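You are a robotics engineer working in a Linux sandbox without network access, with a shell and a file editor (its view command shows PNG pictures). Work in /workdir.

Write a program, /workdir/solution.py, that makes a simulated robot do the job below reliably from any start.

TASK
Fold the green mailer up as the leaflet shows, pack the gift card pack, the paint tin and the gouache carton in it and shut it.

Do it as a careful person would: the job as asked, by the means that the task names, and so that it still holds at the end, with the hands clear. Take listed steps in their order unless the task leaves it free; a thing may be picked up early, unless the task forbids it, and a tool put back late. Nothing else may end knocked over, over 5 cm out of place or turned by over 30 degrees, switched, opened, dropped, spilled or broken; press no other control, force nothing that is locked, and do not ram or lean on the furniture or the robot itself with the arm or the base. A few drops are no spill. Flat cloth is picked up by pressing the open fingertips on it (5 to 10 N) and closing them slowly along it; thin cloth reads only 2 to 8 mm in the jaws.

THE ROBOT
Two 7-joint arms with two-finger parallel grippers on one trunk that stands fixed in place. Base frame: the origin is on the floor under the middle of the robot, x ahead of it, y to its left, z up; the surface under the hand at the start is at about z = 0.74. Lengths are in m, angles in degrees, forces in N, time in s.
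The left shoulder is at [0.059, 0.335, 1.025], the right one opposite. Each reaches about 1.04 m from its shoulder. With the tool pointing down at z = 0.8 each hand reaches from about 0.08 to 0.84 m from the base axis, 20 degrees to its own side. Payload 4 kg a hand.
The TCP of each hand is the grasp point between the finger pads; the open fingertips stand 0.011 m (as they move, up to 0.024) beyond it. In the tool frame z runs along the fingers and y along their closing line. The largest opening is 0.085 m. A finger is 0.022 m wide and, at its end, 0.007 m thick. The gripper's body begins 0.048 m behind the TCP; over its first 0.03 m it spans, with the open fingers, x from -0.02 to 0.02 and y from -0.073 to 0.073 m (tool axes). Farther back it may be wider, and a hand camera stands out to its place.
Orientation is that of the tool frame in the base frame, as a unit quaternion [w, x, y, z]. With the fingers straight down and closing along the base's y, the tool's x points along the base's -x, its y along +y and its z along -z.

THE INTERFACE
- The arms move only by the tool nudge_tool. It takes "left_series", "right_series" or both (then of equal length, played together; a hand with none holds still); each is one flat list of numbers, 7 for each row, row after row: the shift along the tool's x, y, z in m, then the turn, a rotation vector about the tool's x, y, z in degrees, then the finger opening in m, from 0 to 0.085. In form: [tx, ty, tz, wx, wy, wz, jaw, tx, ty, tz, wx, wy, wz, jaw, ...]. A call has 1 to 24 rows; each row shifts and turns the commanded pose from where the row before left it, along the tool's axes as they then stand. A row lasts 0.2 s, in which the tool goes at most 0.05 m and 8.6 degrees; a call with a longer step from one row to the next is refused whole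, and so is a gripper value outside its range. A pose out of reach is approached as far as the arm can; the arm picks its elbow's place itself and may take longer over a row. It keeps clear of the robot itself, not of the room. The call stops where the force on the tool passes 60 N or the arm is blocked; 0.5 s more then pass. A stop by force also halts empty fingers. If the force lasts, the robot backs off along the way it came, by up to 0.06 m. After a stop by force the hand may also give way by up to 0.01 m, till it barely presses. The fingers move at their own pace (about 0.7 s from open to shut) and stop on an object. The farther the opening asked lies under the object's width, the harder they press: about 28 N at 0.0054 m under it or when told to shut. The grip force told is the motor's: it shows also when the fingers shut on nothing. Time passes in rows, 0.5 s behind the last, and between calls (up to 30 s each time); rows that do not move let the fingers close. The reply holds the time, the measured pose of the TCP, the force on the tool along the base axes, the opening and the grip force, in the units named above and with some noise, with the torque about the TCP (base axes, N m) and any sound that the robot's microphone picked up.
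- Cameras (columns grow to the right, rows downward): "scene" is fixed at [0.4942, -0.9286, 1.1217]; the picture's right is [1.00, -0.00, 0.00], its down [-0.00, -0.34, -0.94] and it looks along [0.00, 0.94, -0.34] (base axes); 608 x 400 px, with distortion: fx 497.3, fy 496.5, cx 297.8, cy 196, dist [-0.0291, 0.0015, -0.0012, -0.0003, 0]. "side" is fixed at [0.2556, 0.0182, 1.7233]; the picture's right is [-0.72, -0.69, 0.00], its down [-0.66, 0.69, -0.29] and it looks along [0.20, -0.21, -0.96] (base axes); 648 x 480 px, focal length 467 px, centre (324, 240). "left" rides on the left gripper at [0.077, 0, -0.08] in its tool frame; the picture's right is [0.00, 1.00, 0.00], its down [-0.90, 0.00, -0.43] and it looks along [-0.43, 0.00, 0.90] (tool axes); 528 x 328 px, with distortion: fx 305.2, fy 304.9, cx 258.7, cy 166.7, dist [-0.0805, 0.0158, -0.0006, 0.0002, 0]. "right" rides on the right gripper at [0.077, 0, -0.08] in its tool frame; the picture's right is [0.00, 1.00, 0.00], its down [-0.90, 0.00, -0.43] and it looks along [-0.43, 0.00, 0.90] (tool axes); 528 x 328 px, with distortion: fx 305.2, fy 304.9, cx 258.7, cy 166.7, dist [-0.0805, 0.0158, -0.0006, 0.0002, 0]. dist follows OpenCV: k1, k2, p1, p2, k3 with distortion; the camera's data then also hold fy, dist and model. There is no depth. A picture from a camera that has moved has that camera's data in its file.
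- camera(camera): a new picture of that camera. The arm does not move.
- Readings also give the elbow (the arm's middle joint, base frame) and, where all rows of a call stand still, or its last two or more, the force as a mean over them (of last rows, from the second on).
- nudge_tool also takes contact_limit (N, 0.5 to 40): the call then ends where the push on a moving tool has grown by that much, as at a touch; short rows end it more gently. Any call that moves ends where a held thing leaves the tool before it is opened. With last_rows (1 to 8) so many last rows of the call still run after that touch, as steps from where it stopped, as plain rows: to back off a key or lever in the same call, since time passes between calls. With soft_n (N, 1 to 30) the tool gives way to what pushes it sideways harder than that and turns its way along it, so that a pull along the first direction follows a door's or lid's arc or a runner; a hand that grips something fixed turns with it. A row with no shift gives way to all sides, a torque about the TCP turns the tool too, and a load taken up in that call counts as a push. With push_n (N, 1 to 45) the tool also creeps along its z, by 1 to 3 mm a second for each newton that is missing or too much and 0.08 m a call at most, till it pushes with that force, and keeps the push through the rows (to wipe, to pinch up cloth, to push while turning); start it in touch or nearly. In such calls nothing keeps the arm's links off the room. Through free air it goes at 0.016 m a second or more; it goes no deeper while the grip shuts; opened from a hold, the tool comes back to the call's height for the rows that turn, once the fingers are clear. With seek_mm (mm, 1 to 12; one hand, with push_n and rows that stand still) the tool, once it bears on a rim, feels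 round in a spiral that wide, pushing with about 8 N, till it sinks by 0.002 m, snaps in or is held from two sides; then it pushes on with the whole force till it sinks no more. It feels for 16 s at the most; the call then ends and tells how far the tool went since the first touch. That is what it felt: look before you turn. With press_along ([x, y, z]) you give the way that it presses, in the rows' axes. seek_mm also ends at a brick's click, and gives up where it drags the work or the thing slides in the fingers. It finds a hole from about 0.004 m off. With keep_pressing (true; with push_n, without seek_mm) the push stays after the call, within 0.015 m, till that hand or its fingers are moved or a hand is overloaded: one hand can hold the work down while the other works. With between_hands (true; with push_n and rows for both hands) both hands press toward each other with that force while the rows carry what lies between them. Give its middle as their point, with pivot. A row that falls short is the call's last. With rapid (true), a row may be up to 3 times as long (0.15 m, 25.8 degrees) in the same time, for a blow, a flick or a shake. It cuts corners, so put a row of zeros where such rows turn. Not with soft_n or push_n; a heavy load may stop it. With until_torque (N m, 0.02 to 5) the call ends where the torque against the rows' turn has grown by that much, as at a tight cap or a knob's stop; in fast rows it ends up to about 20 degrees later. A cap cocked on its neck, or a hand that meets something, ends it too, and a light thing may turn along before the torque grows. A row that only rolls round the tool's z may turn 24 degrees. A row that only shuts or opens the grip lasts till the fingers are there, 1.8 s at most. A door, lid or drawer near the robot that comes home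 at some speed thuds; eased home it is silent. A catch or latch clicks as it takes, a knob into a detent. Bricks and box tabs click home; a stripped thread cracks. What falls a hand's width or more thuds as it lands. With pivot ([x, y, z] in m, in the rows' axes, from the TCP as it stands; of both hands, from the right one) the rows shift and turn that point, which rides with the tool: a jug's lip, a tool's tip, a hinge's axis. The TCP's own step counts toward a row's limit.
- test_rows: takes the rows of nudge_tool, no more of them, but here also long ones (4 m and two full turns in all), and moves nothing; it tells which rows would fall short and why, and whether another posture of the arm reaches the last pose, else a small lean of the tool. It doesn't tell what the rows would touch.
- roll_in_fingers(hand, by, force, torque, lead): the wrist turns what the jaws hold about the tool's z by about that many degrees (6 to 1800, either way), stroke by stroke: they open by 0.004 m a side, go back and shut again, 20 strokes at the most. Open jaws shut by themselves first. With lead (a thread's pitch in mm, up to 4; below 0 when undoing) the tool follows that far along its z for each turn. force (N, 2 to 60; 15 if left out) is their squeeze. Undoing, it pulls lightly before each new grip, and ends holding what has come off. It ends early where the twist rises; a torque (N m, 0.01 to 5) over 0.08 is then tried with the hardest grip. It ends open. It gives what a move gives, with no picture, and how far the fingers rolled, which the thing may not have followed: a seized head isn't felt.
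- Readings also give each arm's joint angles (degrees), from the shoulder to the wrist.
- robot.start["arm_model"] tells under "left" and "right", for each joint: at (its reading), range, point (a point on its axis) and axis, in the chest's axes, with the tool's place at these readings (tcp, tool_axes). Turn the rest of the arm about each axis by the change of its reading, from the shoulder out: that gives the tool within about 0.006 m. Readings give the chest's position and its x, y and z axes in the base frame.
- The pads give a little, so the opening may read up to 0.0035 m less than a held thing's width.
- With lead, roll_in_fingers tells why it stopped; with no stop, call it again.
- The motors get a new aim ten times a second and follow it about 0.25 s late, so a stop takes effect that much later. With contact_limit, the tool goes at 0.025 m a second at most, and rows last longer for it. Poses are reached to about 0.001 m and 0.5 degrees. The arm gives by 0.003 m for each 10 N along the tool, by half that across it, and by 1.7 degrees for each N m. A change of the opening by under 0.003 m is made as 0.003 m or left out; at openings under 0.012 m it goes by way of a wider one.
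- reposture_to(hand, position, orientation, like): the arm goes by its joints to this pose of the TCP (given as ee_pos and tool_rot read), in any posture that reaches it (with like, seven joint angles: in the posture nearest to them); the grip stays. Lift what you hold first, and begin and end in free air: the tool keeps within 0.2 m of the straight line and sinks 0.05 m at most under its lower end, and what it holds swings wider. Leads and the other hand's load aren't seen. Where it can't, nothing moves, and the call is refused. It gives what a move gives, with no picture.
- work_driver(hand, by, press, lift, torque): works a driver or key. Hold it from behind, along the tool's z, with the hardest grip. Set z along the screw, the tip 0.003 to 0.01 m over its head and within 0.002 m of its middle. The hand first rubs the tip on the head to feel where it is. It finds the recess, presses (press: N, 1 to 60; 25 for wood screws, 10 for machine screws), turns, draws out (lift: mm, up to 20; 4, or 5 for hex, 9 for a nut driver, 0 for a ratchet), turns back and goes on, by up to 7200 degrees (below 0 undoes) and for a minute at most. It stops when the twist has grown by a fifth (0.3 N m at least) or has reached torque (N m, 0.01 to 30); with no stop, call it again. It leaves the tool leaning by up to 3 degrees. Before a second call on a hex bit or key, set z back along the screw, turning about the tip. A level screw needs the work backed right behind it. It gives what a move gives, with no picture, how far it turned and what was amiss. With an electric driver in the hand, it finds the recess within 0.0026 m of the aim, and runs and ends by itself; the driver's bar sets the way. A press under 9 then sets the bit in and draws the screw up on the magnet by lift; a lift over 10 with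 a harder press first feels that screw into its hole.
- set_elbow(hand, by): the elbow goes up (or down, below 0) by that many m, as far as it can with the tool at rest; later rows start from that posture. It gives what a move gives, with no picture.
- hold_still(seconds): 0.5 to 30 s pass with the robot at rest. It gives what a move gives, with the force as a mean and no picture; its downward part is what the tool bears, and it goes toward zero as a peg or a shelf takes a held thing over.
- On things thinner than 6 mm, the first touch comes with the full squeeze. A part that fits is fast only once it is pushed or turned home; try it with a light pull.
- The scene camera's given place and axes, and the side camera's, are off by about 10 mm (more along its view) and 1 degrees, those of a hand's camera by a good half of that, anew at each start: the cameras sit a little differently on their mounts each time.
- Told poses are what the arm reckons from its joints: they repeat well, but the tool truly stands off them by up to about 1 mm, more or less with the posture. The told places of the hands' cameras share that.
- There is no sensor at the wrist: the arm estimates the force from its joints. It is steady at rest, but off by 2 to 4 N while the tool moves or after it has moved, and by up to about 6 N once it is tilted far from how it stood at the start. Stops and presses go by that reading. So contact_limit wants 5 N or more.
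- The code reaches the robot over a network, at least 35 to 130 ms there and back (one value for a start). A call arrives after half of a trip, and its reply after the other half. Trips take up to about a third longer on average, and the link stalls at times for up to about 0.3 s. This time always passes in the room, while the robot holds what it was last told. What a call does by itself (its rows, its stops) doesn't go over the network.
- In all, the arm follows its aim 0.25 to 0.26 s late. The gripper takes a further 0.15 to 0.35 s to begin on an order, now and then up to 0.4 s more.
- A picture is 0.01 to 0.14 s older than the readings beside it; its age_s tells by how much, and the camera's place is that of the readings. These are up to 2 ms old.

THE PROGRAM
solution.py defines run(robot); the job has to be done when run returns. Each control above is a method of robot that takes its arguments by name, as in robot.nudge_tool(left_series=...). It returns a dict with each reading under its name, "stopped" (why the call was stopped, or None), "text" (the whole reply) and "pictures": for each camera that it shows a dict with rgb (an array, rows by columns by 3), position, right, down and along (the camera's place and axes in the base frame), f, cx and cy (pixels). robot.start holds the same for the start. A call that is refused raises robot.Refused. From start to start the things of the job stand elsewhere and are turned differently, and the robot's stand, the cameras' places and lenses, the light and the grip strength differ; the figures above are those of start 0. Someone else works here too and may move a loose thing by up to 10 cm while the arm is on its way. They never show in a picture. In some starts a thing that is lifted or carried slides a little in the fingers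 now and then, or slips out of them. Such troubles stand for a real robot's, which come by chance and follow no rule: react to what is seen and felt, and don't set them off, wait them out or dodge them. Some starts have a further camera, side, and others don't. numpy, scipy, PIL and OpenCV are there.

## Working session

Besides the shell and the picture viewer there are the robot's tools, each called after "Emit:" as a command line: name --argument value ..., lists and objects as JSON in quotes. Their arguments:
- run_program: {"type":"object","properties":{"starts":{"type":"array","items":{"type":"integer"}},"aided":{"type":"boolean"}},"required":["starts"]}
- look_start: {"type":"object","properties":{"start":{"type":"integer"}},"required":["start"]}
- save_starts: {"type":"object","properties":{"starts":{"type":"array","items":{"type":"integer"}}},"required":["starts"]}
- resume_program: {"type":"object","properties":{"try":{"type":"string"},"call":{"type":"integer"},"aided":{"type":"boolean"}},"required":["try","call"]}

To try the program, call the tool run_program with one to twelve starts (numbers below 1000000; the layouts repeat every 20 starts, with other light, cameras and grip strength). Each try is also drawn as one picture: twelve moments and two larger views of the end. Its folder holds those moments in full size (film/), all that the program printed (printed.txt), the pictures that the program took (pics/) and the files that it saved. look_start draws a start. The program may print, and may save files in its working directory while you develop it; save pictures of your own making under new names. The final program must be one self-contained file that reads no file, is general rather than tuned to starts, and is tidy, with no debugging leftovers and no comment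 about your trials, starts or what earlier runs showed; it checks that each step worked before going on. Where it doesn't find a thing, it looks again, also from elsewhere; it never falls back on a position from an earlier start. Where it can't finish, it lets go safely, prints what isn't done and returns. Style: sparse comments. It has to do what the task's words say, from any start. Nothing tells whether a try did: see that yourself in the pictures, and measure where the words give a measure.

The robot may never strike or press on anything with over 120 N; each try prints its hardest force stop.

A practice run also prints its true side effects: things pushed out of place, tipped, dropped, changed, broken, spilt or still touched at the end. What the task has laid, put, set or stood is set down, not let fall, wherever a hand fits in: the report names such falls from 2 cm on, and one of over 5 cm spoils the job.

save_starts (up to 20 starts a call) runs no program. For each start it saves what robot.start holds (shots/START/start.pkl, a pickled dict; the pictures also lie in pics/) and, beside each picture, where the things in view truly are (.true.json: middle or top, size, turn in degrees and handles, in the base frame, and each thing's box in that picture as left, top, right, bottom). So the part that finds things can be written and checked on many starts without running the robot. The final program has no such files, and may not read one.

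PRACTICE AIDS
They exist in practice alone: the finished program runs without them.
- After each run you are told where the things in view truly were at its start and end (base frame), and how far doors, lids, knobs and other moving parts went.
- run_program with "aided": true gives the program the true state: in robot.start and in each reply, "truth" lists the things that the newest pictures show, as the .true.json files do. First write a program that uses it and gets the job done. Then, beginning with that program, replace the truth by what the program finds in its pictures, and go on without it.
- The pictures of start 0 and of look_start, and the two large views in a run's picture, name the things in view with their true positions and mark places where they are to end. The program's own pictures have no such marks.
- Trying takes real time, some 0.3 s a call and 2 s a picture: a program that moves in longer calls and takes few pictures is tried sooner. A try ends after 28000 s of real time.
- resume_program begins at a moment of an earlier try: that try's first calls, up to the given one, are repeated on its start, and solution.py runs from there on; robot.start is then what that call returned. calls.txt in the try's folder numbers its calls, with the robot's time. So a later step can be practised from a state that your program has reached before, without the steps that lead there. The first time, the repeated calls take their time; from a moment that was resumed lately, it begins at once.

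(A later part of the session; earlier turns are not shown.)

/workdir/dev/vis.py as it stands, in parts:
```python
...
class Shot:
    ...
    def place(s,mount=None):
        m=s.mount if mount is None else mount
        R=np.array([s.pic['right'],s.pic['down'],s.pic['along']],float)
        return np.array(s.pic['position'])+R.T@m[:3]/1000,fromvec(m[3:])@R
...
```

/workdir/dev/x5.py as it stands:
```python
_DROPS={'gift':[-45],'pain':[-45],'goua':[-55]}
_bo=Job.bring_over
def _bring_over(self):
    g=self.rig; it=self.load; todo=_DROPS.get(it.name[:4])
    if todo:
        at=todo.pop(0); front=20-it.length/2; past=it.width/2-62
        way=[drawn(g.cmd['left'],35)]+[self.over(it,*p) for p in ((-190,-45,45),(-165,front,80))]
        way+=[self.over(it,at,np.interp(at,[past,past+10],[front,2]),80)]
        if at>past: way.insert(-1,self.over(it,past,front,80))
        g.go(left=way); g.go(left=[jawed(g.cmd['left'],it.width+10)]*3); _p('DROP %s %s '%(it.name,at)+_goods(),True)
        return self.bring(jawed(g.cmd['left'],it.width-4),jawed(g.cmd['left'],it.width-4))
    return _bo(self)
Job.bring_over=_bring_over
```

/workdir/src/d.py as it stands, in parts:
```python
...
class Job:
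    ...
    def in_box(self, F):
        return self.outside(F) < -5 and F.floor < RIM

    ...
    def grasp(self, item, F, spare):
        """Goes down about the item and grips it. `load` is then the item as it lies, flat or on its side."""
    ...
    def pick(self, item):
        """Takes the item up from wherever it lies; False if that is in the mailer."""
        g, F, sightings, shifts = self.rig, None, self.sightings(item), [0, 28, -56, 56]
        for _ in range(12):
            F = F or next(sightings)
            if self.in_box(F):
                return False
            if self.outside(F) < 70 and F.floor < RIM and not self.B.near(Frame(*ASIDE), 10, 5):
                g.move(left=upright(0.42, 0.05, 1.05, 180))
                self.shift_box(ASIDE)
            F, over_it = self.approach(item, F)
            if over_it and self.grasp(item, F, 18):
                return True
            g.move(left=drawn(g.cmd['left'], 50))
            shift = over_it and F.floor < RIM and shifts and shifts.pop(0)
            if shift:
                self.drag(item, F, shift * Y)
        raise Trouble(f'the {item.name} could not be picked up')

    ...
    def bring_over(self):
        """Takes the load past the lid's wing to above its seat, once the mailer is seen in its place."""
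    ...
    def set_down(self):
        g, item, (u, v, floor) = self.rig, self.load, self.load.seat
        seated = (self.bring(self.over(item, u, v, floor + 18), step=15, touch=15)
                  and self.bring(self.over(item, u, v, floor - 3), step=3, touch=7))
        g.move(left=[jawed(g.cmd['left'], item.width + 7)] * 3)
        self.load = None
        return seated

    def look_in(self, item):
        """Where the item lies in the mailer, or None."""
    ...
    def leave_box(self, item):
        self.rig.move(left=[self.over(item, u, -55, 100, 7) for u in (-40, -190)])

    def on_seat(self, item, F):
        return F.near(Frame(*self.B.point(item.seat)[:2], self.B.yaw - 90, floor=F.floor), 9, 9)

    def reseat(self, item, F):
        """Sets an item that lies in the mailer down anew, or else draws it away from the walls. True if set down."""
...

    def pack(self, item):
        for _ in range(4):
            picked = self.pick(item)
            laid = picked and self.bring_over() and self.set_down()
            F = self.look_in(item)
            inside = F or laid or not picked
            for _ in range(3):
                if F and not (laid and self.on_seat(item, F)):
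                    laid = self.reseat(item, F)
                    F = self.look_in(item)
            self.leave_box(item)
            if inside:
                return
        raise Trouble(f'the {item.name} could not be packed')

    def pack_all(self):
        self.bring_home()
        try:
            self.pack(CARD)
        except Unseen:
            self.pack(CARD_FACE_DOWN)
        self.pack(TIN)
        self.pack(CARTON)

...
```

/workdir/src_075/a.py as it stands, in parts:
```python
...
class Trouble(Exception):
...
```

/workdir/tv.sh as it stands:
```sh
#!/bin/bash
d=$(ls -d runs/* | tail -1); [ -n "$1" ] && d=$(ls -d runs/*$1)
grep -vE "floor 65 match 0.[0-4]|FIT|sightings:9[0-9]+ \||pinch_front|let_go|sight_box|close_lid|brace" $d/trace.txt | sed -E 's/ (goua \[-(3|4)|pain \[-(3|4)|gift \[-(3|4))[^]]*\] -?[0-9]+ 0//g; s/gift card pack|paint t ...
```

Emit:
resume_program --try "055_start29" --call 193 --aided true

```text
start 29: the program ran to its end; ended at 803 s after 225 calls; force stops 0; side effects: gift card pack was let fall 5 cm into its place; paint tin was let fall 5 cm into its place; picture: runs/076_start29/film.png
truly, at the start (base frame, m): green mailer middle [0.4, -0.213, 0.741], turned -118.0 degrees; gift card pack middle [0.437, 0.161, 0.752], turned -78.0 degrees; green mailer inside top [0.404, -0.215, 0.743], turned -118.0 degrees; paint tin middle [0.35, 0.14, 0.752], turned -73.0 degrees; gouache carton middle [0.518, 0.181, 0.753], turned -74.0 degrees; goods tray middle [0.433, 0.16, 0.745], turned -76.0 degrees; green mailer back wall middle [0.476, -0.254, 0.741], turned to -0.0 degrees (shut 90.0, open 0.0); green mailer left back ear middle [0.526, -0.157, 0.741], turned to 0.0 degrees (shut 90.0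, open 0.0); green mailer lid middle [0.55, -0.293, 0.741], turned to -0.0 degrees (shut 90.0, open 0.0); green mailer left lid wing middle [0.597, -0.205, 0.741], turned to 0.0 degrees (shut 90.0, open 0.0); green mailer left outer wall middle [0.457, -0.108, 0.741], turned to -0.0 degrees (shut 90.0, open 0.0); green mailer right back ear middle [0.424, -0.349, 0.741], turned to 0.0 degrees (shut 90.0, open 0.0); green mailer right lid wing middle [0.503, -0.382, 0.741], turned to 0.0 degrees (shut 90.0, open 0.0); green mailer left inner wall middle [0.489, -0.047, 0.741], turned to 0.0 degrees (shut 90.0, open 0.0); green mailer left wall top middle [0.473, -0.077, 0.741], turned to 0.0 degrees (shut 90.0, open 0.0); green mailer tuck flap middle [0.621, -0.331, 0.741], turned to -0.0 degrees (shut 90.0, open 0.0)
truly, at the end (base frame, m): green mailer middle [0.422, -0.213, 0.741], turned -89.0 degrees; gift card pack middle [0.374, -0.169, 0.786], turned -179.0 degrees; green mailer inside top [0.426, -0.213, 0.743], turned -89.0 degrees; paint tin middle [0.438, -0.173, 0.751], turned -179.0 degrees; gouache carton middle [0.43, -0.162, 0.772], turned -179.0 degrees; green mailer left lid wing middle [0.464, -0.138, 0.86], turned to 96.8 degrees (shut 90.0, open 0.0); green mailer left wall top middle [0.421, -0.128, 0.805], turned to 89.2 degrees (shut 90.0, open 0.0); green mailer right lid wing middle [0.466, -0.286, 0.86], turned to 97.4 degrees (shut 90.0, open 0.0); green mailer right wall top middle [0.423, -0.298, 0.805], turned to 89.3 degrees (shut 90.0, open 0.0); green mailer left outer wall middle [0.421, -0.124, 0.773], turned to 89.5 degrees (shut 90.0, open 0.0); green mailer tuck flap middle [0.478, -0.212, 0.929], turned to 49.8 degrees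 (shut 90.0, open 0.0); green mailer left front ear middle [0.389, -0.128, 0.773], turned to 89.4 degrees (shut 90.0, open 0.0); green mailer left inner wall middle [0.421, -0.132, 0.774], turned to 90.1 degrees (shut 90.0, open 0.0); green mailer right outer wall middle [0.423, -0.302, 0.773], turned to 89.5 degrees (shut 90.0, open 0.0); green mailer right back ear middle [0.455, -0.298, 0.773], turned to 89.4 degrees (shut 90.0, open 0.0); green mailer right inner wall middle [0.423, -0.294, 0.774], turned to 90.1 degrees (shut 90.0, open 0.0)
truly, parts that move: green mailer back wall turns from 90 (shut) to 0 (open) degrees: -0 at the start, -0 to 90.4 on the way, 86.6 at the end; green mailer left back ear turns from 90 (shut) to 0 (open) degrees: 0 at the start, 0 to 91 on the way, 90.2 at the end; green mailer lid turns from 90 (shut) to 0 (open) degrees: -0 at the start, -29.3 to 73.2 on the way, -5.6 at the end; green mailer left lid wing turns from 90 (shut) to 0 (open) degrees: 0 at the start, 0 to 97.6 on the way, 96.8 at the end; green mailer left outer wall turns from 90 (shut) to 0 (open) degrees: -0 at the start, -0 to 90.4 on the way, 89.5 at the end; green mailer right back ear turns from 90 (shut) to 0 (open) degrees: 0 at the start, 0 to 89.5 on the way, 89.4 at the end; green mailer right lid wing turns from 90 (shut) to 0 (open) degrees: 0 at the start, 0 to 97.5 on the way, 97.4 at the end; green mailer left inner wall turns from 90 (shut) to 0 (open) degrees: 0 at the start, 0 to 90.3 on the way, 90.1 at the end
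DROP gift card pack -45 gift [-45 -18 39] -90 47 pain [-350 -70 12] 17 0 goua [-391 98 13] 16 0
DROP paint tin -45 gift [-45 -16 39] -90 47 pain [-42 21 32] -90 38 goua [-391 98 13] 16 0
DROP gouache carton -55 gift [-45 -15 39] -91 47 pain [-42 22 32] -90 38 goua [-56 13 61] -91 38
Stopped, as the lid does not stay shut. Not done: shut the lid
END | box 1,-1,0 llw=97 l=-6 rlw=97 tf=50 gift [-44 -49 46] -90 87 pain [-39 15 11] -90 0 goua [-50 8 32] -90 3
```

```bash
cd /workdir && ./tv.sh | grep -E "ITEM sight|ITEM look|DROP|grasp|drag|NOTE|pick|shift|PROUD|END|set_down|bring_home" | cut -c1-170
```

```text
[1] bring_home:955 | r [151 -45 175] w=85.0 | box -1,0,0 llw=97 l=-29 rlw=98 tf=49
 ITEM sightings:982  floor 4 match 0.92 at [0.439 0.162] -78 truth-fit [0.1 -2.1 8. ] 0 tilt 0
[10] grasp:999 | l [-372 19 9] w=72.5
[11] grasp:1004 | l [-372 19 10] w=54.5
DROP  -45 gift [-45 -18 39] -90 47
 ITEM look_in:1092  floor 2.7 match 0.32 at [0.426 -0.156] -162 truth-fit [26.2 1.5 36.3] -18 tilt 47
 ITEM sightings:982  floor 4 match 0.10 at [0.332 0.128] -166 truth-fit [3.6 301.6 35. ] -14 tilt 47
 ITEM sightings:982  floor 4 match 0.47 at [0.412 -0.178] -194 truth-fit [12.7 -9.7 35. ] 14 tilt 47
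 ITEM sightings:982  floor 4 match 0.10 at [0.507 0.2 ] -164 truth-fit [200.9 321.6 35. ] -16 tilt 47
 ITEM sightings:982  floor 4 match 0.12 at [0.52 0.212] -134 truth-fit [353.5 177.4 35. ] -46 tilt 47
 ITEM sightings:982  floor 4 match 0.75 at [0.408 -0.164] -184 truth-fit [5.4 1.9 35. ] 4 tilt 47
 ITEM sightings:982  floor 65 match 0.60 at [0.407 -0.167] -184 truth-fit [5.2 -2.1 -26. ] 4 tilt 47
 ITEM look_in:1092  floor 2.7 match 0.34 at [0.426 -0.154] -160 truth-fit [26.8 2. 36.3] -20 tilt 47
 ITEM sightings:982  floor 4 match 0.83 at [0.354 0.139] -74 truth-fit [-1.9 -3.1 8. ] 1 tilt 0
[48] grasp:999 | l [-350 -67 10] w=68.4 gift [-45 -18 39] -90 47
[49] grasp:1004 | l [-350 -67 10] w=49.9 gift [-45 -18 39] -90 47
DROP  -45 gift [-45 -16 39] -90 47 pain [-42 21 32] -90 38
 ITEM look_in:1092  floor 18.7 match 0.34 at [0.428 -0.152] -64 truth-fit [19.6 4.9 13.3] 64 tilt 38
 ITEM sightings:982  floor 4 match 0.10 at [0.7 0.428] -176 truth-fit [300. 577. 28.] -4 tilt 38
 ITEM sightings:982  floor 4 match 0.49 at [0.442 -0.179] -148 truth-fit [-5. -9.9 28. ] -32 tilt 38
 ITEM sightings:982  floor 4 match 0.12 at [0.736 0.489] -178 truth-fit [317.7 646.3 28. ] -2 tilt 38
 ITEM sightings:982  floor 4 match 0.01 at [0.661 0.015] -178 truth-fit [226.2 174.7 28. ] -2 tilt 38
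 ITEM sightings:982  floor 4 match 0.63 at [0.436 -0.172] -34 truth-fit [1.6 6.5 28. ] 34 tilt 38
 ITEM look_in:1092  floor 18.7 match 0.35 at [0.428 -0.152] -64 truth-fit [19.6 4.9 13.3] 64 tilt 38
 ITEM sightings:982  floor 4 match 0.80 at [0.518 0.18 ] -76 truth-fit [-1.6 -0.1 9. ] 2 tilt 0
[86] grasp:999 | l [-391 98 12] w=44.4 gift [-45 -16 39] -90 47 pain [-42 21 32] -90 38
[87] grasp:1004 | l [-391 99 12] w=25.5 gift [-45 -16 39] -90 47 pain [-42 21 32] -90 38
DROP  -55 gift [-45 -15 39] -91 47 pain [-42 22 32] -90 38 goua [-56 13 61] -91 38
[91] set_down:1079 | l [-47 -17 78] e=[-15 -19 49] w=25.5 gift [-41 -10 41] -92 51 pain [-35 33 30] -92 34 goua [-48 24 60] -89 32
[92] set_down:1080 | l [-46 -16 76] e=[-14 -18 69] w=25.5 gift [-41 -10 41] -92 51 pain [-35 34 30] -92 34 goua [-47 25 58] -89 32
[93] set_down:1081 | l [-46 -16 77] w=32.8 gift [-41 -10 41] -92 51 pain [-35 34 30] -92 34 goua [-47 25 58] -89 34
 ITEM look_in:1092  floor 2.7 match 0.56 at [0.48 -0.158] -170 truth-fit [35.7 -1.7 55.3] -8 tilt 34
[98] bring_home:955 | r [150 -45 175] w=85.0 | box 4,14,-2 llw=97 rlw=98
[112] shift_box:951 | r [150 -45 175] w=85.0 | box 1,2,0 llw=97 rlw=98 tf=49
 NOTE 137 ['stopped in row 6 (right hand): the held thing left the tool; the commanded pose is now the measured one']
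 PROUD 11.1
[148] bring_home:955 | r [150 -45 175] w=84.7 | box 4,-2,-0 llw=97 rlw=97 tf=50
 NOTE 174 ['stopped in row 6 (right hand): the held thing left the tool; the commanded pose is now the measured one']
 PROUD 11.0
[185] bring_home:955 | r [150 -45 174] w=84.7 | box 2,-1,1 llw=97 rlw=97 tf=50
 NOTE 211 ['stopped in row 5 (right hand): the held thing left the tool; the commanded pose is now the measured one']
 PROUD 10.0
END | box 1,-1,0 llw=97 l=-6 rlw=97 tf=50 gift [-44 -49 46] -90 87 goua [-50 8 32] -90 3
```

```bash
cd /workdir && python3 - <<'E'
d=open('src/d.py').read()
old=d[d.index('    def pack(self'):d.index('    def pack_all(self')]
d=d.replace(old,'''    def pack(self, item):
        fixes = 4
        for _ in range(6):
            fallen = self.pick(item)
            laid = not fallen and self.bring_over() and self.set_down()
            F = self.look_in(item) or fallen
            while F and fixes and not (laid and self.on_seat(item, F)):
                laid, fixes = self.reseat(item, F), fixes - 1
                F = self.look_in(item)
            self.leave_box(item)
            if laid or F:
                return
        raise Trouble(f'the {item.name} could not be packed')

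''')
d=d.replace('''"""Takes the item up from wherever it lies; False if that is in the mailer."""''','''"""Takes the item up from wherever it lies, unless it has fallen into the mailer: then returns its place."""''')
d=d.replace('''            if self.in_box(F):
                return False
''','''            if self.in_box(F):
                return F
''').replace('''            if over_it and self.grasp(item, F, 18):
                return True
''','''            if over_it and self.grasp(item, F, 18):
                return None
''')
open('src/d.py','w').write(d)
E
./mk.py dbg -x dev/x5.py -r 055_start29 391.4 pack_all
```

```text
try 055_start29 call 193 391.4
```

Emit:
resume_program --try "055_start29" --call 193 --aided true

```text
start 29: the program ran to its end; ended at 692 s after 195 calls; force stops 0; side effects: kit cards was dropped, not set down; gift card pack was let fall 8 cm into its place; gouache carton was let fall 3 cm into its place; picture: runs/077_start29/film.png
truly, at the start (base frame, m): green mailer middle [0.4, -0.213, 0.741], turned -118.0 degrees; gift card pack middle [0.437, 0.161, 0.752], turned -78.0 degrees; green mailer inside top [0.404, -0.215, 0.743], turned -118.0 degrees; paint tin middle [0.35, 0.14, 0.752], turned -73.0 degrees; gouache carton middle [0.518, 0.181, 0.753], turned -74.0 degrees; goods tray middle [0.433, 0.16, 0.745], turned -76.0 degrees; green mailer back wall middle [0.476, -0.254, 0.741], turned to -0.0 degrees (shut 90.0, open 0.0); green mailer left back ear middle [0.526, -0.157, 0.741], turned to 0.0 degrees (shut 90.0, open 0.0); green mailer lid middle [0.55, -0.293, 0.741], turned to -0.0 degrees (shut 90.0, open 0.0); green mailer left lid wing middle [0.597, -0.205, 0.741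], turned to 0.0 degrees (shut 90.0, open 0.0); green mailer left outer wall middle [0.457, -0.108, 0.741], turned to -0.0 degrees (shut 90.0, open 0.0); green mailer right back ear middle [0.424, -0.349, 0.741], turned to 0.0 degrees (shut 90.0, open 0.0); green mailer right lid wing middle [0.503, -0.382, 0.741], turned to 0.0 degrees (shut 90.0, open 0.0); green mailer left inner wall middle [0.489, -0.047, 0.741], turned to 0.0 degrees (shut 90.0, open 0.0); green mailer left wall top middle [0.473, -0.077, 0.741], turned to 0.0 degrees (shut 90.0, open 0.0); green mailer tuck flap middle [0.621, -0.331, 0.741], turned to -0.0 degrees (shut 90.0, open 0.0)
truly, at the end (base frame, m): green mailer middle [0.413, -0.214, 0.741], turned -89.0 degrees; gift card pack middle [0.403, -0.197, 0.751], turned -179.0 degrees; green mailer inside top [0.417, -0.214, 0.743], turned -89.0 degrees; paint tin middle [0.408, -0.25, 0.751], turned -179.0 degrees; gouache carton middle [0.406, -0.149, 0.752], turned -179.0 degrees; green mailer left wall top middle [0.412, -0.129, 0.805], turned to 89.6 degrees (shut 90.0, open 0.0); green mailer left lid wing middle [0.408, -0.138, 0.793], turned to 93.8 degrees (shut 90.0, open 0.0); green mailer right wall top middle [0.415, -0.299, 0.805], turned to 89.5 degrees (shut 90.0, open 0.0); green mailer left outer wall middle [0.412, -0.125, 0.773], turned to 89.6 degrees (shut 90.0, open 0.0); green mailer left inner wall middle [0.412, -0.132, 0.774], turned to 90.2 degrees (shut 90.0, open 0.0); green mailer right lid wing middle [0.411, -0.288, 0.793], turned to 97.4 degrees (shut 90.0, open 0.0); green mailer right outer wall middle [0.415, -0.302, 0.773], turned to 89.6 degrees (shut 90.0, open 0.0); green mailer right inner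 wall middle [0.415, -0.295, 0.774], turned to 89.9 degrees (shut 90.0, open 0.0); green mailer lid middle [0.415, -0.214, 0.816], turned to 76.4 degrees (shut 90.0, open 0.0); green mailer tuck flap middle [0.363, -0.215, 0.799], turned to 100.4 degrees (shut 90.0, open 0.0); goods tray middle [0.433, 0.16, 0.745], turned -76.0 degrees
truly, parts that move: green mailer back wall turns from 90 (shut) to 0 (open) degrees: -0 at the start, -0 to 91.2 on the way, 91.1 at the end; green mailer left back ear turns from 90 (shut) to 0 (open) degrees: 0 at the start, 0 to 90.1 on the way, 90 at the end; green mailer lid turns from 90 (shut) to 0 (open) degrees: -0 at the start, -29.3 to 77 on the way, 76.4 at the end; green mailer left lid wing turns from 90 (shut) to 0 (open) degrees: 0 at the start, 0 to 96.9 on the way, 93.8 at the end; green mailer left outer wall turns from 90 (shut) to 0 (open) degrees: -0 at the start, -0 to 90.4 on the way, 89.6 at the end; green mailer right back ear turns from 90 (shut) to 0 (open) degrees: 0 at the start, 0 to 0 on the way, 0 at the end; green mailer right lid wing turns from 90 (shut) to 0 (open) degrees: 0 at the start, 0 to 97.5 on the way, 97.4 at the end; green mailer left inner wall turns from 90 (shut) to 0 (open) degrees: 0 at the start, 0 to 90.2 on the way, 90.2 at the end
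DROP gift card pack -45 gift [-31 -7 11] -89 0 pain [-350 -70 12] 17 0 goua [-391 98 13] 16 0
DROP paint tin -45 gift [-24 -5 11] -89 0 pain [-44 -13 27] -92 0 goua [-391 98 13] 16 0
DROP gouache carton -55 gift [-23 -5 11] -89 0 pain [29 -1 19] -90 19 goua [-56 -24 55] -91 38
Stopped, as the lid does not stay shut. Not done: shut the lid
END | box 1,-1,1 llw=94 l=76 rlw=97 tf=100 gift [-17 -11 11] -89 0 pain [37 -6 11] -89 0 goua [-65 -7 12] -89 180
```

```bash
cd /workdir && ./tv.sh | grep -E "ITEM sight.*match 0.[4-9]|ITEM look|DROP|grasp|drag|NOTE|pick|shift|PROUD|END|set_down|bring_home" | cut -c1-170
```

```text
[1] bring_home:955 | r [151 -45 175] w=85.0 | box -1,0,0 llw=97 l=-29 rlw=98 tf=49
 ITEM sightings:982  floor 4 match 0.91 at [0.439 0.16 ] -78 truth-fit [-1.4 -1.7 8. ] 0 tilt 0
[10] grasp:999 | l [-373 18 9] w=72.5
[11] grasp:1004 | l [-373 18 9] w=54.5
DROP  -45
 ITEM look_in:1092  floor 2.7 match 0.88 at [0.416 -0.18 ] -182 truth-fit [3. -0.4 8.3] 3 tilt 0
[18] drag:1024 | l [-31 -4 79] w=0.0
[19] drag:1025 | l [-32 -3 19] e=[-2 1 8] w=0.0
[20] drag:1026 | l [-6 3 19] w=0.0 gift [-27 -6 11] -89 0
[21] drag:1027 | l [-6 2 78] w=0.0 gift [-27 -6 11] -89 0
[23] bring_home:955 | r [150 -45 175] w=85.0 | box 3,1,0 llw=97 l=-29 rlw=98 tf=49
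 ITEM look_in:1092  floor 2.7 match 0.90 at [0.416 -0.182] -178 truth-fit [2. 0.4 8.3] -1 tilt 0
[29] grasp:999 | l [-27 -5 25] e=[1 -1 17] T=[-0.05 0.12 0.02] w=66.4 gift [-28 -6 11] -89 0
[31] drag:1024 | l [-28 -3 78] w=0.0 gift [-28 -6 11] -89 0
[32] drag:1025 | l [-28 -3 19] e=[0 1 8] w=0.0 gift [-28 -6 11] -89 0
[33] drag:1026 | l [-3 2 19] w=0.0 gift [-26 -6 11] -89 0
[34] drag:1027 | l [-3 2 78] w=0.0 gift [-26 -6 11] -89 0
[36] bring_home:955 | r [150 -45 175] w=85.0 | box 4,1,0 llw=97 l=-29 rlw=98 tf=49
 ITEM look_in:1092  floor 2.7 match 0.88 at [0.416 -0.184] -178 truth-fit [2. -0.1 8.3] -1 tilt 0
[42] grasp:999 | l [-26 -5 25] e=[1 -1 17] T=[-0.06 0.14 -0.05] w=66.1 gift [-27 -6 11] -89 0
[44] drag:1024 | l [-27 -4 78] w=0.0 gift [-27 -6 11] -89 0
[45] drag:1025 | l [-27 -4 19] e=[-1 0 8] w=0.0 gift [-27 -6 11] -89 0
[46] drag:1026 | l [-2 2 19] w=0.0 gift [-25 -5 11] -89 0
[47] drag:1027 | l [-2 2 78] w=0.0 gift [-25 -5 11] -89 0
[49] bring_home:955 | r [150 -45 175] w=85.0 | box 5,2,0 llw=97 l=-29 rlw=98 tf=49
 ITEM look_in:1092  floor 2.7 match 0.88 at [0.418 -0.184] -182 truth-fit [2.5 1.1 8.3] 3 tilt 0
[55] grasp:999 | l [-25 -2 26] e=[1 0 18] T=[-0.07 -0.02 0.01] w=66.4 gift [-25 -5 11] -89 0
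[57] drag:1024 | l [-27 -2 79] w=0.0 gift [-25 -5 11] -89 0
[58] drag:1025 | l [-27 -2 19] e=[-1 0 8] w=0.0 gift [-25 -5 11] -89 0
[59] drag:1026 | l [-1 2 19] w=0.0 gift [-24 -5 11] -89 0
[60] drag:1027 | l [-2 2 78] w=0.0 gift [-24 -5 11] -89 0
[62] bring_home:955 | r [150 -45 175] w=85.0 | box 6,2,0 llw=97 l=-29 rlw=98 tf=49
 ITEM look_in:1092  floor 2.7 match 0.91 at [0.418 -0.187] -178 truth-fit [2.5 -1.1 8.3] -1 tilt 0
 ITEM sightings:982  floor 4 match 0.83 at [0.354 0.139] -74 truth-fit [-1.9 -3.1 8. ] 1 tilt 0
[75] grasp:999 | l [-348 -70 11] w=68.4 gift [-24 -5 11] -89 0
[76] grasp:1004 | l [-348 -70 11] w=49.9 gift [-24 -5 11] -89 0
DROP  -45 gift [-24 -5 11] -89 0
 ITEM look_in:1092  floor 18.7 match 0.65 at [0.41 -0.167] -180 truth-fit [3. -1.5 8.3] -2 tilt 0
[83] drag:1024 | l [-42 -9 80] w=0.0 gift [-24 -5 11] -89 0
[84] drag:1025 | l [-42 -10 36] e=[1 0 24] w=0.0 gift [-24 -5 11] -89 0
[85] drag:1026 | l [-17 2 36] w=0.0 gift [-23 -5 11] -89 0 pain [-24 -4 27] -93 0
[86] drag:1027 | l [-17 2 95] w=0.0 gift [-23 -5 11] -89 0 pain [-24 -4 27] -93 0
[88] bring_home:955 | r [150 -45 175] w=85.0 | box 6,2,0 llw=97 l=-29 rlw=98 tf=49
 ITEM look_in:1092  floor 18.7 match 0.74 at [0.419 -0.186] -182 truth-fit [3. 0.6 8.3] -1 tilt 0
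[94] grasp:999 | l [-25 -1 25] w=62.3 gift [-23 -5 11] -89 0 pain [-24 -4 27] -93 0
[95] grasp:1004 | l [-25 0 25] w=49.9 gift [-23 -5 11] -89 0 pain [-26 -3 30] -92 0
[97] set_down:1079 | l [29 3 42] w=49.9 gift [-23 -5 11] -89 0 pain [29 0 47] -90 0
[98] set_down:1080 | l [29 2 23] w=49.9 gift [-23 -5 11] -89 0 pain [29 -1 27] -90 0
[99] set_down:1081 | l [29 2 23] w=57.1 gift [-23 -5 11] -89 0 pain [29 -1 19] -90 19
 ITEM look_in:1092  floor 18.7 match 0.67 at [0.42 -0.24] -182 truth-fit [1.5 -0.4 0.3] 2 tilt 19
 ITEM sightings:982  floor 4 match 0.80 at [0.518 0.18 ] -76 truth-fit [-1.6 -0.1 9. ] 2 tilt 0
[111] grasp:999 | l [-392 99 13] w=44.4 gift [-23 -5 11] -89 0 pain [29 -1 19] -90 19
[112] grasp:1004 | l [-392 98 14] w=25.5 gift [-23 -5 11] -89 0 pain [29 -1 19] -90 19
DROP  -55 gift [-23 -5 11] -89 0 pain [29 -1 19] -90 19 goua [-56 -24 55] -91 38
 ITEM look_in:1092  floor 2.7 match 0.55 at [0.412 -0.139] -24 truth-fit [-8.1 -20. 52.3] 23 tilt 38
[119] drag:1024 | l [-50 -8 82] w=0.0 gift [-23 -5 11] -89 0 pain [29 -1 19] -90 19 goua [-56 -24 55] -91 38
[120] drag:1025 | l [-50 -8 62] e=[0 1 49] w=0.0 gift [-24 -5 11] -89 0 pain [29 -1 19] -90 19 goua [-57 -24 55] -91 38
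[121] drag:1026 | l [-25 1 61] w=0.0 gift [-24 -5 11] -89 0 pain [29 -1 19] -90 19 goua [-56 -24 55] -91 38
[122] drag:1027 | l [-25 2 122] w=0.0 gift [-24 -5 11] -89 0 pain [29 -1 19] -90 19 goua [-56 -24 55] -91 38
[124] bring_home:955 | r [150 -45 175] w=85.0 | box 6,1,0 llw=97 l=-29 rlw=98 tf=49
 ITEM look_in:1092  floor 2.7 match 0.53 at [0.412 -0.139] -24 truth-fit [-8.1 -20. 52.3] 23 tilt 38
[129] drag:1024 | l [-50 -9 82] w=0.0 gift [-24 -5 11] -89 0 pain [29 -1 19] -90 19 goua [-56 -24 55] -91 38
[130] drag:1025 | l [-50 -8 63] e=[0 1 49] w=0.0 gift [-24 -5 11] -89 0 pain [29 -1 19] -89 19 goua [-56 -23 55] -91 38
[131] drag:1026 | l [-24 1 62] w=0.0 gift [-24 -6 11] -89 0 pain [29 -2 19] -89 19 goua [-57 -24 55] -91 38
[132] drag:1027 | l [-25 1 122] w=0.0 gift [-24 -6 11] -89 0 pain [29 -2 19] -89 19 goua [-57 -24 55] -91 38
[134] bring_home:955 | r [150 -45 175] w=85.0 | box 6,1,1 llw=97 l=-29 rlw=98 tf=49
 ITEM look_in:1092  floor 2.7 match 0.55 at [0.413 -0.139] -24 truth-fit [-9.8 -19.7 52.3] 23 tilt 38
[139] drag:1024 | l [-50 -9 82] w=0.0 gift [-24 -6 11] -89 0 pain [29 -2 19] -89 19 goua [-57 -24 55] -91 38
[140] drag:1025 | l [-50 -7 62] e=[0 0 48] w=0.0 gift [-24 -6 11] -89 0 pain [29 -2 19] -89 19 goua [-57 -24 54] -91 38
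[141] drag:1026 | l [-25 1 60] w=0.0 gift [-24 -6 11] -89 0 pain [29 -2 19] -89 19 goua [-56 -24 54] -91 37
[142] drag:1027 | l [-26 1 121] w=0.0 gift [-24 -6 11] -89 0 pain [29 -2 19] -89 19 goua [-56 -24 54] -91 37
[144] bring_home:955 | r [150 -45 175] w=85.0 | box 6,1,1 llw=97 l=-29 rlw=98 tf=49
 ITEM look_in:1092  floor 2.7 match 0.56 at [0.412 -0.139] -24 truth-fit [-8.1 -20. 51.3] 23 tilt 37
[149] drag:1024 | l [-51 -9 82] w=0.0 gift [-24 -6 11] -89 0 pain [29 -2 19] -89 19 goua [-56 -24 54] -91 37
[150] drag:1025 | l [-50 -9 62] e=[0 0 49] w=0.0 gift [-24 -7 11] -89 0 pain [28 -2 19] -89 19 goua [-57 -24 54] -91 37
[151] drag:1026 | l [-26 2 62] w=0.0 gift [-24 -7 11] -89 0 pain [28 -2 19] -89 19 goua [-57 -24 54] -91 37
[152] drag:1027 | l [-26 1 122] w=0.0 gift [-24 -7 11] -89 0 pain [28 -2 19] -89 19 goua [-57 -24 54] -91 37
[154] bring_home:955 | r [150 -45 175] w=85.0 | box 5,-0,1 llw=97 l=-29 rlw=98 tf=49
 ITEM look_in:1092  floor 2.7 match 0.56 at [0.412 -0.139] -22 truth-fit [-9.1 -18.8 51.3] 21 tilt 37
[160] bring_home:955 | r [150 -45 175] w=85.0 | box 5,-0,1 llw=97 l=-29 rlw=98 tf=49
 NOTE 185 ['stopped in row 3 (right hand): the held thing left the tool; the commanded pose is now the measured one']
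 PROUD 5.4
END | box 1,-1,1 llw=94 l=76 rlw=97 tf=100 gift [-17 -11 11] -89 0 pain [37 -6 11] -89 0 goua [-65 -7 12] -89 180
```

```bash
cd /workdir && sed -i 's/        fixes = 4/        fixes = 3/' src/d.py && ./mk.py dbg && python3 dev/dry2.py 0 2>&1 | tail -3 | cut -c1-160; ./mk.py final && awk 'length>125{print FILENAME": "FNR": "length}' solution.py; python3 -m pyflakes solution.py 2>&1 | head; python3 - <<'E'
import re,ast
s=open('solution.py').read(); t=ast.parse(s)
names=[n.name for n in ast.walk(t) if isinstance(n,(ast.FunctionDef,ast.ClassDef))]+[x.id for n in t.body if isinstance(n,ast.Assign) for tg in n.targets for x in ast.walk(tg) if isinstance(x,ast.Name)]
print([n for n in names if len(re.findall(r'\b'+n+r'\b',s))<2]); print(len(s.splitlines())); print(re.findall(r'\n{4,}.{20}',s))
E
sed -n '/# -- packing/,/# -- shutting/p' solution.py | sed -n '28,200p'
```

```text
DRY 117 swing_panel 855 g.move(**{hand: [moved(drawn(fork(0, 70), 100), Z * 25), dra {'right q6': 110.408}
238 calls 469 s
The mailer is folded, packed and shut.
python3.13: No module named pyflakes
[]
1257
[]
        for _ in range(3):
            if self.box_at_home():
                return
            self.shift_box(HOME)
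        raise Trouble('the mailer does not stay in its place')

    def outside(self, F):
        """How far (mm) F lies outside the mailer's walls."""
        return (np.abs(self.B.local(F.o)[:2]) - (89, 55)).max()

    def spot(self, item, near, span, floor, least):
        """Where the left camera sees the item, on the level `floor` or on top of the mailer's walls; else None."""
        shot = self.rig.look('left')[0]
        F, match = find_item(shot, item, near, span, floor, self.edge)
        perched, other = find_item(shot, item, self.B.o, 100, RIM, self.edge)
        if other > match and abs(self.outside(perched)) < item.length / 2:
            F, match = perched, other
        return F if match > least else None

    def sightings(self, item):
        """Looks over the table for the item, from one place after another."""
        g = self.rig
        for x, y, az in 2 * [(0.45, 0.15, -90), (0.42, 0, 180), (0.42, 0.2, 180), (0.45, 0.3, 90), (0.42, -0.1, -90)]:
            g.move(left=moved(g.aim['left'], Z * max(0, 1050 - 1000 * g.aim['left'].p[2])))
            g.move(left=[upright(x, y, 1.05, az)] * 2)
            g.keep_elbow_in()
            F = self.spot(item, (0.45, y), 230, TRAY, 0.5)
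            if F:
                yield F
        raise Unseen(f'the {item.name} is not to be seen')

    def in_box(self, F):
        return self.outside(F) < -5 and F.floor < RIM

    def over(self, item, u, v, floor, spare=-4):
        return around(item, Frame(*self.B.point((u, v, 0))[:2], self.B.yaw - 90), floor, spare)

    def grips(self, item):
        return abs(self.rig.opening('left') - item.width) < 2.6

    def grasp(self, item, F, spare):
        """Goes down about the item and grips it. `load` is then the item as it lies, flat or on its side."""
        g = self.rig
        g.go(step=5, touch=8, left=around(item, F, 0, spare))
        short = max(0, 1000 * (g.pose('left').p - g.aim['left'].p)[2])
        if short > 5:
            return False
        for lying in (item, item._replace(width=item.tall, tall=item.width)):
            g.go(left=[around(lying, F, short, s) for s in (4, -4, -4)])
            if self.grips(lying):
                self.load = lying
                return True
        g.move(left=[jawed(g.cmd['left'], item.width + spare)] * 2)
        return False

    def approach(self, item, F):
        """Hovers over the item in two stages. Returns where it is seen, or None, and whether the hand is over it."""
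        for above in (100, 30):
            self.rig.move(left=around(item, F, above, 24))
            seen = self.spot(item, F.o, 120, TRAY, 0.5 if item.colour or above > 50 else 0.3)
            if not seen or np.linalg.norm(seen.o - F.o) > 0.012:
                return seen, False
            F = seen if above > 50 else F
        return F, True

    def drag(self, item, F, shift):
        """Slides the item under the fingertips by `shift` (mm, in F), to make room for the fingers beside it."""
        g = self.rig
        g.move(left=[F.tool((0, 0, item.tall + 60), 0)] * 3)
        g.go(step=3, touch=7, left=F.tool((0, 0, item.tall - 8), 0))
        g.move(step=5, left=moved(g.cmd['left'], F.R @ shift - Z))
        g.move(left=drawn(g.cmd['left'], 60))

    def pick(self, item):
        """Takes the item up from wherever it lies, unless it has fallen into the mailer: then returns its place."""
        g, F, sightings, shifts = self.rig, None, self.sightings(item), [0, 28, -56, 56]
        for _ in range(12):
            F = F or next(sightings)
            if self.in_box(F):
                return F
            if self.outside(F) < 70 and F.floor < RIM and not self.B.near(Frame(*ASIDE), 10, 5):
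                g.move(left=upright(0.42, 0.05, 1.05, 180))
                self.shift_box(ASIDE)
            F, over_it = self.approach(item, F)
            if over_it and self.grasp(item, F, 18):
                return None
            g.move(left=drawn(g.cmd['left'], 50))
            shift = over_it and F.floor < RIM and shifts and shifts.pop(0)
            if shift:
                self.drag(item, F, shift * Y)
        raise Trouble(f'the {item.name} could not be picked up')

    def bring(self, *way, **how):
        """Moves the load; False if it has slipped out."""
        self.rig.go(left=list(way), **how)
        if not self.grips(self.load):
            self.load = None
        return bool(self.load)

    def bring_over(self):
        """Takes the load past the lid's wing to above its seat, once the mailer is seen in its place."""
        item, parked = self.load, drawn(self.rig.cmd['left'], 35)
        (u, v, _), front, past = item.seat, 20 - item.length / 2, item.width / 2 - 62
        stations = (-190, -45, 45), (-165, front, 80), (past, front, 80), (past + 10, v, 80), (u, v, 80)
        for _ in range(3):
            way = [self.over(item, *p) for p in stations]
            if not (self.bring(parked) and self.bring(way[0])):
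                return False
            if self.box_at_home():
                if not self.bring(*way[1:]):
                    return False
                if self.box_at_home():
                    return True
                if not self.bring(*way[::-1]):
                    return False
            parked = around(item, Frame(0.42, 0.12, -180), 45)
            if not self.bring(parked):
                return False
            self.bring_home()
        raise Trouble('the mailer does not stay in its place')

    def set_down(self):
        g, item, (u, v, floor) = self.rig, self.load, self.load.seat
        seated = (self.bring(self.over(item, u, v, floor + 18), step=15, touch=15)
                  and self.bring(self.over(item, u, v, floor - 3), step=3, touch=7))
        g.move(left=[jawed(g.cmd['left'], item.width + 7)] * 3)
        self.load = None
        return seated

    def look_in(self, item):
        """Where the item lies in the mailer, or None."""
        g = self.rig
        u, _, z = self.B.local(g.cmd['left'].p)
        g.move(left=moved(g.cmd['left'], Z * max(0, 100 - z)))
        way = [(-190, -55, max(z, 100)), (-190, -55, 100), (-40, -55, 100)] if u < -100 or z > 150 else []
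        g.move(left=[self.over(item, *p, 7) for p in way + [(item.seat[0], -30, 100)] * 2])
        F = self.spot(item, self.B.o, 70, item.seat[2], 0.45)
        return F if F and self.in_box(F) else None

    def leave_box(self, item):
        self.rig.move(left=[self.over(item, u, -55, 100, 7) for u in (-40, -190)])

    def on_seat(self, item, F):
        return F.near(Frame(*self.B.point(item.seat)[:2], self.B.yaw - 90, floor=F.floor), 9, 9)

    def reseat(self, item, F):
        """Sets an item that lies in the mailer down anew, or else draws it away from the walls. True if set down."""
        g, (u, v, floor) = self.rig, item.seat
        place, azimuth = self.B.local(F.o)[:2], wrap(F.yaw - self.B.yaw)
        hand = np.abs(rot(Z, azimuth)[:2, 1]) * (item.width / 2 + 34 - floor / 2)
        if azimuth < 30 and (np.abs(place) + hand < (88, 60)).all():
            g.move(left=around(item, F, 80 - floor, 12))
            if self.grasp(item, F, 12):
                way = around(self.load, F, 25), self.over(self.load, u, v, floor + 25)
                return self.bring(*way, step=10) and self.set_down()
            g.move(left=drawn(g.cmd['left'], 60))
        tip = Frame(*self.B.point((*np.clip(place, (-50, -30), (50, 10)), 0))[:2], self.B.yaw - 90, floor=THICK)
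        self.drag(item, tip, tip.R.T @ self.B.R @ (*np.clip((u, v) - place, -25, 25), 0))
        self.leave_box(item)
        self.bring_home()
        return False

    def pack(self, item):
        fixes = 3
        for _ in range(6):
            fallen = self.pick(item)
            laid = not fallen and self.bring_over() and self.set_down()
            F = self.look_in(item) or fallen
            while F and fixes and not (laid and self.on_seat(item, F)):
                laid, fixes = self.reseat(item, F), fixes - 1
                F = self.look_in(item)
            self.leave_box(item)
            if laid or F:
```

Emit:
run_program --starts '[117,118]'

```text
start 117: the program ran to its end; ended at 585 s after 321 calls; force stops 0; side effects: none; picture: runs/078_start117/film.png
truly, at the start (base frame, m): green mailer middle [0.487, -0.17, 0.741], turned -63.0 degrees; gift card pack middle [0.464, 0.161, 0.752], turned -83.0 degrees; green mailer inside top [0.491, -0.168, 0.743], turned -63.0 degrees; paint tin middle [0.375, 0.147, 0.752], turned -78.0 degrees; gouache carton middle [0.546, 0.173, 0.753], turned -79.0 degrees; goods tray middle [0.459, 0.16, 0.745], turned -81.0 degrees; green mailer back wall middle [0.563, -0.132, 0.741], turned to -0.0 degrees (shut 90.0, open 0.0); green mailer right outer wall middle [0.541, -0.277, 0.741], turned to -0.0 degrees (shut 90.0, open 0.0); green mailer front wall middle [0.411, -0.209, 0.741], turned to 0.0 degrees (shut 90.0, open 0.0); green mailer right back ear middle [0.611, -0.23, 0.741], turned to 0.0 degrees (shut 90.0, open 0.0); green mailer left outer wall middle [0.433, -0.063, 0.741], turned to -0.0 degrees (shut 90.0, open 0.0); green mailer left back ear middle [0.513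, -0.035, 0.741], turned to 0.0 degrees (shut 90.0, open 0.0); green mailer right wall top middle [0.557, -0.309, 0.741], turned to 0.0 degrees (shut 90.0, open 0.0); green mailer right front ear middle [0.461, -0.305, 0.741], turned to -0.0 degrees (shut 90.0, open 0.0); green mailer lid middle [0.638, -0.094, 0.741], turned to -0.0 degrees (shut 90.0, open 0.0); green mailer left front ear middle [0.363, -0.111, 0.741], turned to -0.0 degrees (shut 90.0, open 0.0)
truly, at the end (base frame, m): green mailer middle [0.419, -0.206, 0.741], turned -90.0 degrees; gift card pack middle [0.42, -0.23, 0.751], turned -180.0 degrees; green mailer inside top [0.423, -0.206, 0.743], turned -90.0 degrees; paint tin middle [0.422, -0.237, 0.767], turned 180.0 degrees; gouache carton middle [0.422, -0.172, 0.752], turned 180.0 degrees; green mailer left wall top middle [0.419, -0.121, 0.805], turned to 88.6 degrees (shut 90.0, open 0.0); green mailer left outer wall middle [0.419, -0.117, 0.773], turned to 89.6 degrees (shut 90.0, open 0.0); green mailer right wall top middle [0.419, -0.291, 0.804], turned to 92.1 degrees (shut 90.0, open 0.0); green mailer left inner wall middle [0.419, -0.125, 0.774], turned to 90.7 degrees (shut 90.0, open 0.0); green mailer left lid wing middle [0.42, -0.132, 0.779], turned to 98.4 degrees (shut 90.0, open 0.0); green mailer left front ear middle [0.388, -0.121, 0.772], turned to 89.5 degrees (shut 90.0, open 0.0); green mailer left back ear middle [0.448, -0.121, 0.771], turned to 89.5 degrees (shut 90.0, open 0.0); green mailer right front ear middle [0.389, -0.291, 0.772], turned to 89.5 degrees (shut 90.0, open 0.0); green mailer right outer wall middle [0.419, -0.294, 0.773], turned to 89.6 degrees (shut 90.0, open 0.0); green mailer right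 lid wing middle [0.42, -0.28, 0.779], turned to 96.5 degrees (shut 90.0, open 0.0); green mailer right inner wall middle [0.419, -0.287, 0.773], turned to 87.2 degrees (shut 90.0, open 0.0)
truly, parts that move: green mailer back wall turns from 90 (shut) to 0 (open) degrees: -0 at the start, -0 to 161.9 on the way, 91.1 at the end; green mailer right outer wall turns from 90 (shut) to 0 (open) degrees: -0 at the start, -0 to 90.4 on the way, 89.6 at the end; green mailer front wall turns from 90 (shut) to 0 (open) degrees: 0 at the start, 0 to 105.3 on the way, 89.3 at the end; green mailer right back ear turns from 90 (shut) to 0 (open) degrees: 0 at the start, -76.4 to 154.8 on the way, 89.5 at the end; green mailer left outer wall turns from 90 (shut) to 0 (open) degrees: -0 at the start, -0 to 90.4 on the way, 89.6 at the end; green mailer left back ear turns from 90 (shut) to 0 (open) degrees: 0 at the start, -76.4 to 153.2 on the way, 89.5 at the end; green mailer right wall top turns from 90 (shut) to 0 (open) degrees: 0 at the start, 0 to 99.1 on the way, 92.1 at the end; green mailer right front ear turns from 90 (shut) to 0 (open) degrees: -0 at the start, -0 to 158.8 on the way, 89.5 at the end
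The mailer is folded, packed and shut.

start 118: the program ran to its end; ended at 587 s after 319 calls; force stops 0; side effects: none; picture: runs/078_start118/film.png
truly, at the start (base frame, m): green mailer middle [0.416, -0.098, 0.741], turned -71.0 degrees; gift card pack middle [0.486, 0.291, 0.752], turned -78.0 degrees; green mailer inside top [0.42, -0.096, 0.743], turned -71.0 degrees; paint tin middle [0.398, 0.269, 0.752], turned -73.0 degrees; gouache carton middle [0.566, 0.311, 0.753], turned -74.0 degrees; goods tray middle [0.481, 0.29, 0.745], turned -76.0 degrees; green mailer left outer wall middle [0.377, 0.016, 0.741], turned to -0.0 degrees (shut 90.0, open 0.0); green mailer left front ear middle [0.301, -0.022, 0.741], turned to -0.0 degrees (shut 90.0, open 0.0); green mailer front wall middle [0.335, -0.125, 0.741], turned to 0.0 degrees (shut 90.0, open 0.0); green mailer left wall top middle [0.365, 0.049, 0.741], turned to 0.0 degrees (shut 90.0, open 0.0); green mailer left back ear middle [0.46, 0.033, 0.741], turned to 0.0 degrees (shut 90.0, open 0.0); green mailer back wall middle [0.497, -0.07, 0.741], turned to -0.0 degrees (shut 90.0, open 0.0); green mailer left inner wall middle [0.354, 0.081, 0.741], turned to 0.0 degrees (shut 90.0, open 0.0); green mailer right front ear middle [0.372, -0.228, 0.741], turned to -0.0 degrees (shut 90.0, open 0.0); green mailer right outer wall middle [0.455, -0.211, 0.741], turned to -0.0 degrees (shut 90.0, open 0.0); green mailer left lid wing middle [0.543, 0.053, 0.741], turned to 0.0 degrees (shut 90.0, open 0.0)
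truly, at the end (base frame, m): green mailer middle [0.421, -0.209, 0.741], turned -90.0 degrees; gift card pack middle [0.421, -0.228, 0.751], turned 180.0 degrees; green mailer inside top [0.425, -0.209, 0.743], turned -90.0 degrees; paint tin middle [0.423, -0.235, 0.767], turned 180.0 degrees; gouache carton middle [0.42, -0.173, 0.752], turned 179.0 degrees; green mailer left wall top middle [0.422, -0.123, 0.804], turned to 91.7 degrees (shut 90.0, open 0.0); green mailer left outer wall middle [0.422, -0.12, 0.773], turned to 89.6 degrees (shut 90.0, open 0.0); green mailer right wall top middle [0.421, -0.294, 0.804], turned to 92.3 degrees (shut 90.0, open 0.0); green mailer left lid wing middle [0.423, -0.134, 0.779], turned to 96.7 degrees (shut 90.0, open 0.0); green mailer left front ear middle [0.391, -0.123, 0.772], turned to 89.5 degrees (shut 90.0, open 0.0); green mailer left inner wall middle [0.422, -0.127, 0.773], turned to 87.6 degrees (shut 90.0, open 0.0); green mailer left back ear middle [0.452, -0.124, 0.771], turned to 89.5 degrees (shut 90.0, open 0.0); green mailer right outer wall middle [0.421, -0.297, 0.773], turned to 89.6 degrees (shut 90.0, open 0.0); green mailer right lid wing middle [0.422, -0.283, 0.779], turned to 96.1 degrees (shut 90.0, open 0.0); green mailer right inner wall middle [0.421, -0.29, 0.773], turned to 87.0 degrees (shut 90.0, open 0.0); green mailer right back ear middle [0.45, -0.294, 0.771], turned to 89.5 degrees (shut 90.0, open 0.0)
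truly, parts that move: green mailer left outer wall turns from 90 (shut) to 0 (open) degrees: -0 at the start, -0 to 90.4 on the way, 89.6 at the end; green mailer left front ear turns from 90 (shut) to 0 (open) degrees: -0 at the start, -0 to 155.7 on the way, 89.5 at the end; green mailer front wall turns from 90 (shut) to 0 (open) degrees: 0 at the start, 0 to 104.6 on the way, 89.4 at the end; green mailer left wall top turns from 90 (shut) to 0 (open) degrees: 0 at the start, 0 to 99.6 on the way, 91.7 at the end; green mailer left back ear turns from 90 (shut) to 0 (open) degrees: 0 at the start, -76.9 to 156.6 on the way, 89.5 at the end; green mailer back wall turns from 90 (shut) to 0 (open) degrees: -0 at the start, -0 to 162 on the way, 91 at the end; green mailer left inner wall turns from 90 (shut) to 0 (open) degrees: 0 at the start, 0 to 109.9 on the way, 87.6 at the end; green mailer right front ear turns from 90 (shut) to 0 (open) degrees: -0 at the start, -0 to 156.6 on the way, 89.5 at the end
The mailer is folded, packed and shut.
```

```bash
cd /workdir && cp solution.py solution_078.py && cat dev/ends.py && python3 dev/ends.py '078*'
```

```text
import glob,sys,cv2,numpy as np
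ims=[]
for d in sorted(x for p in sys.argv[1:] for x in glob.glob('runs/'+p)):
    c=[l.split() for l in open(d+'/calls.txt')]
    s=''.join({'nudge_tool':'.','camera':'C','reposture_to':'R'}[x[3]] for x in c)
    import re
    s=re.sub(r'\.{15,}',lambda m:f'[{len(m.group())}]',s)
    print(d[5:],s)
    im=cv2.imread(sorted(glob.glob(d+'/pics/*_right.png'))[-1])[60:328,120:430].copy()
    cv2.putText(im,d[-3:],(4,20),0,0.7,(0,0,255),2); ims.append(im)
while len(ims)%5: ims.append(ims[0]*0)
cv2.imwrite('v/ends.png',np.vstack([np.hstack(ims[i:i+5]) for i in range(0,len(ims),5)]))
078_start117 RR.CC..CC..CC.CC.CC.....CC.CC.....CC..CC[27]C[134]C.CC.C...C.C.C.....C...C.C.C....C.C.....C...C.C.C....C.C.....C...C.C.C....C.C.....C..C.C..C[21]CC...CC
078_start118 RR.CC..CC..CC.CC.CC.....CC..CC[27]C[151]C.CC.C...C.C.C....C.C.....C...C.C.C..C.C....C.C.....C...C.C.C....C.C.....C..C.C..C[21]CC...CC
```

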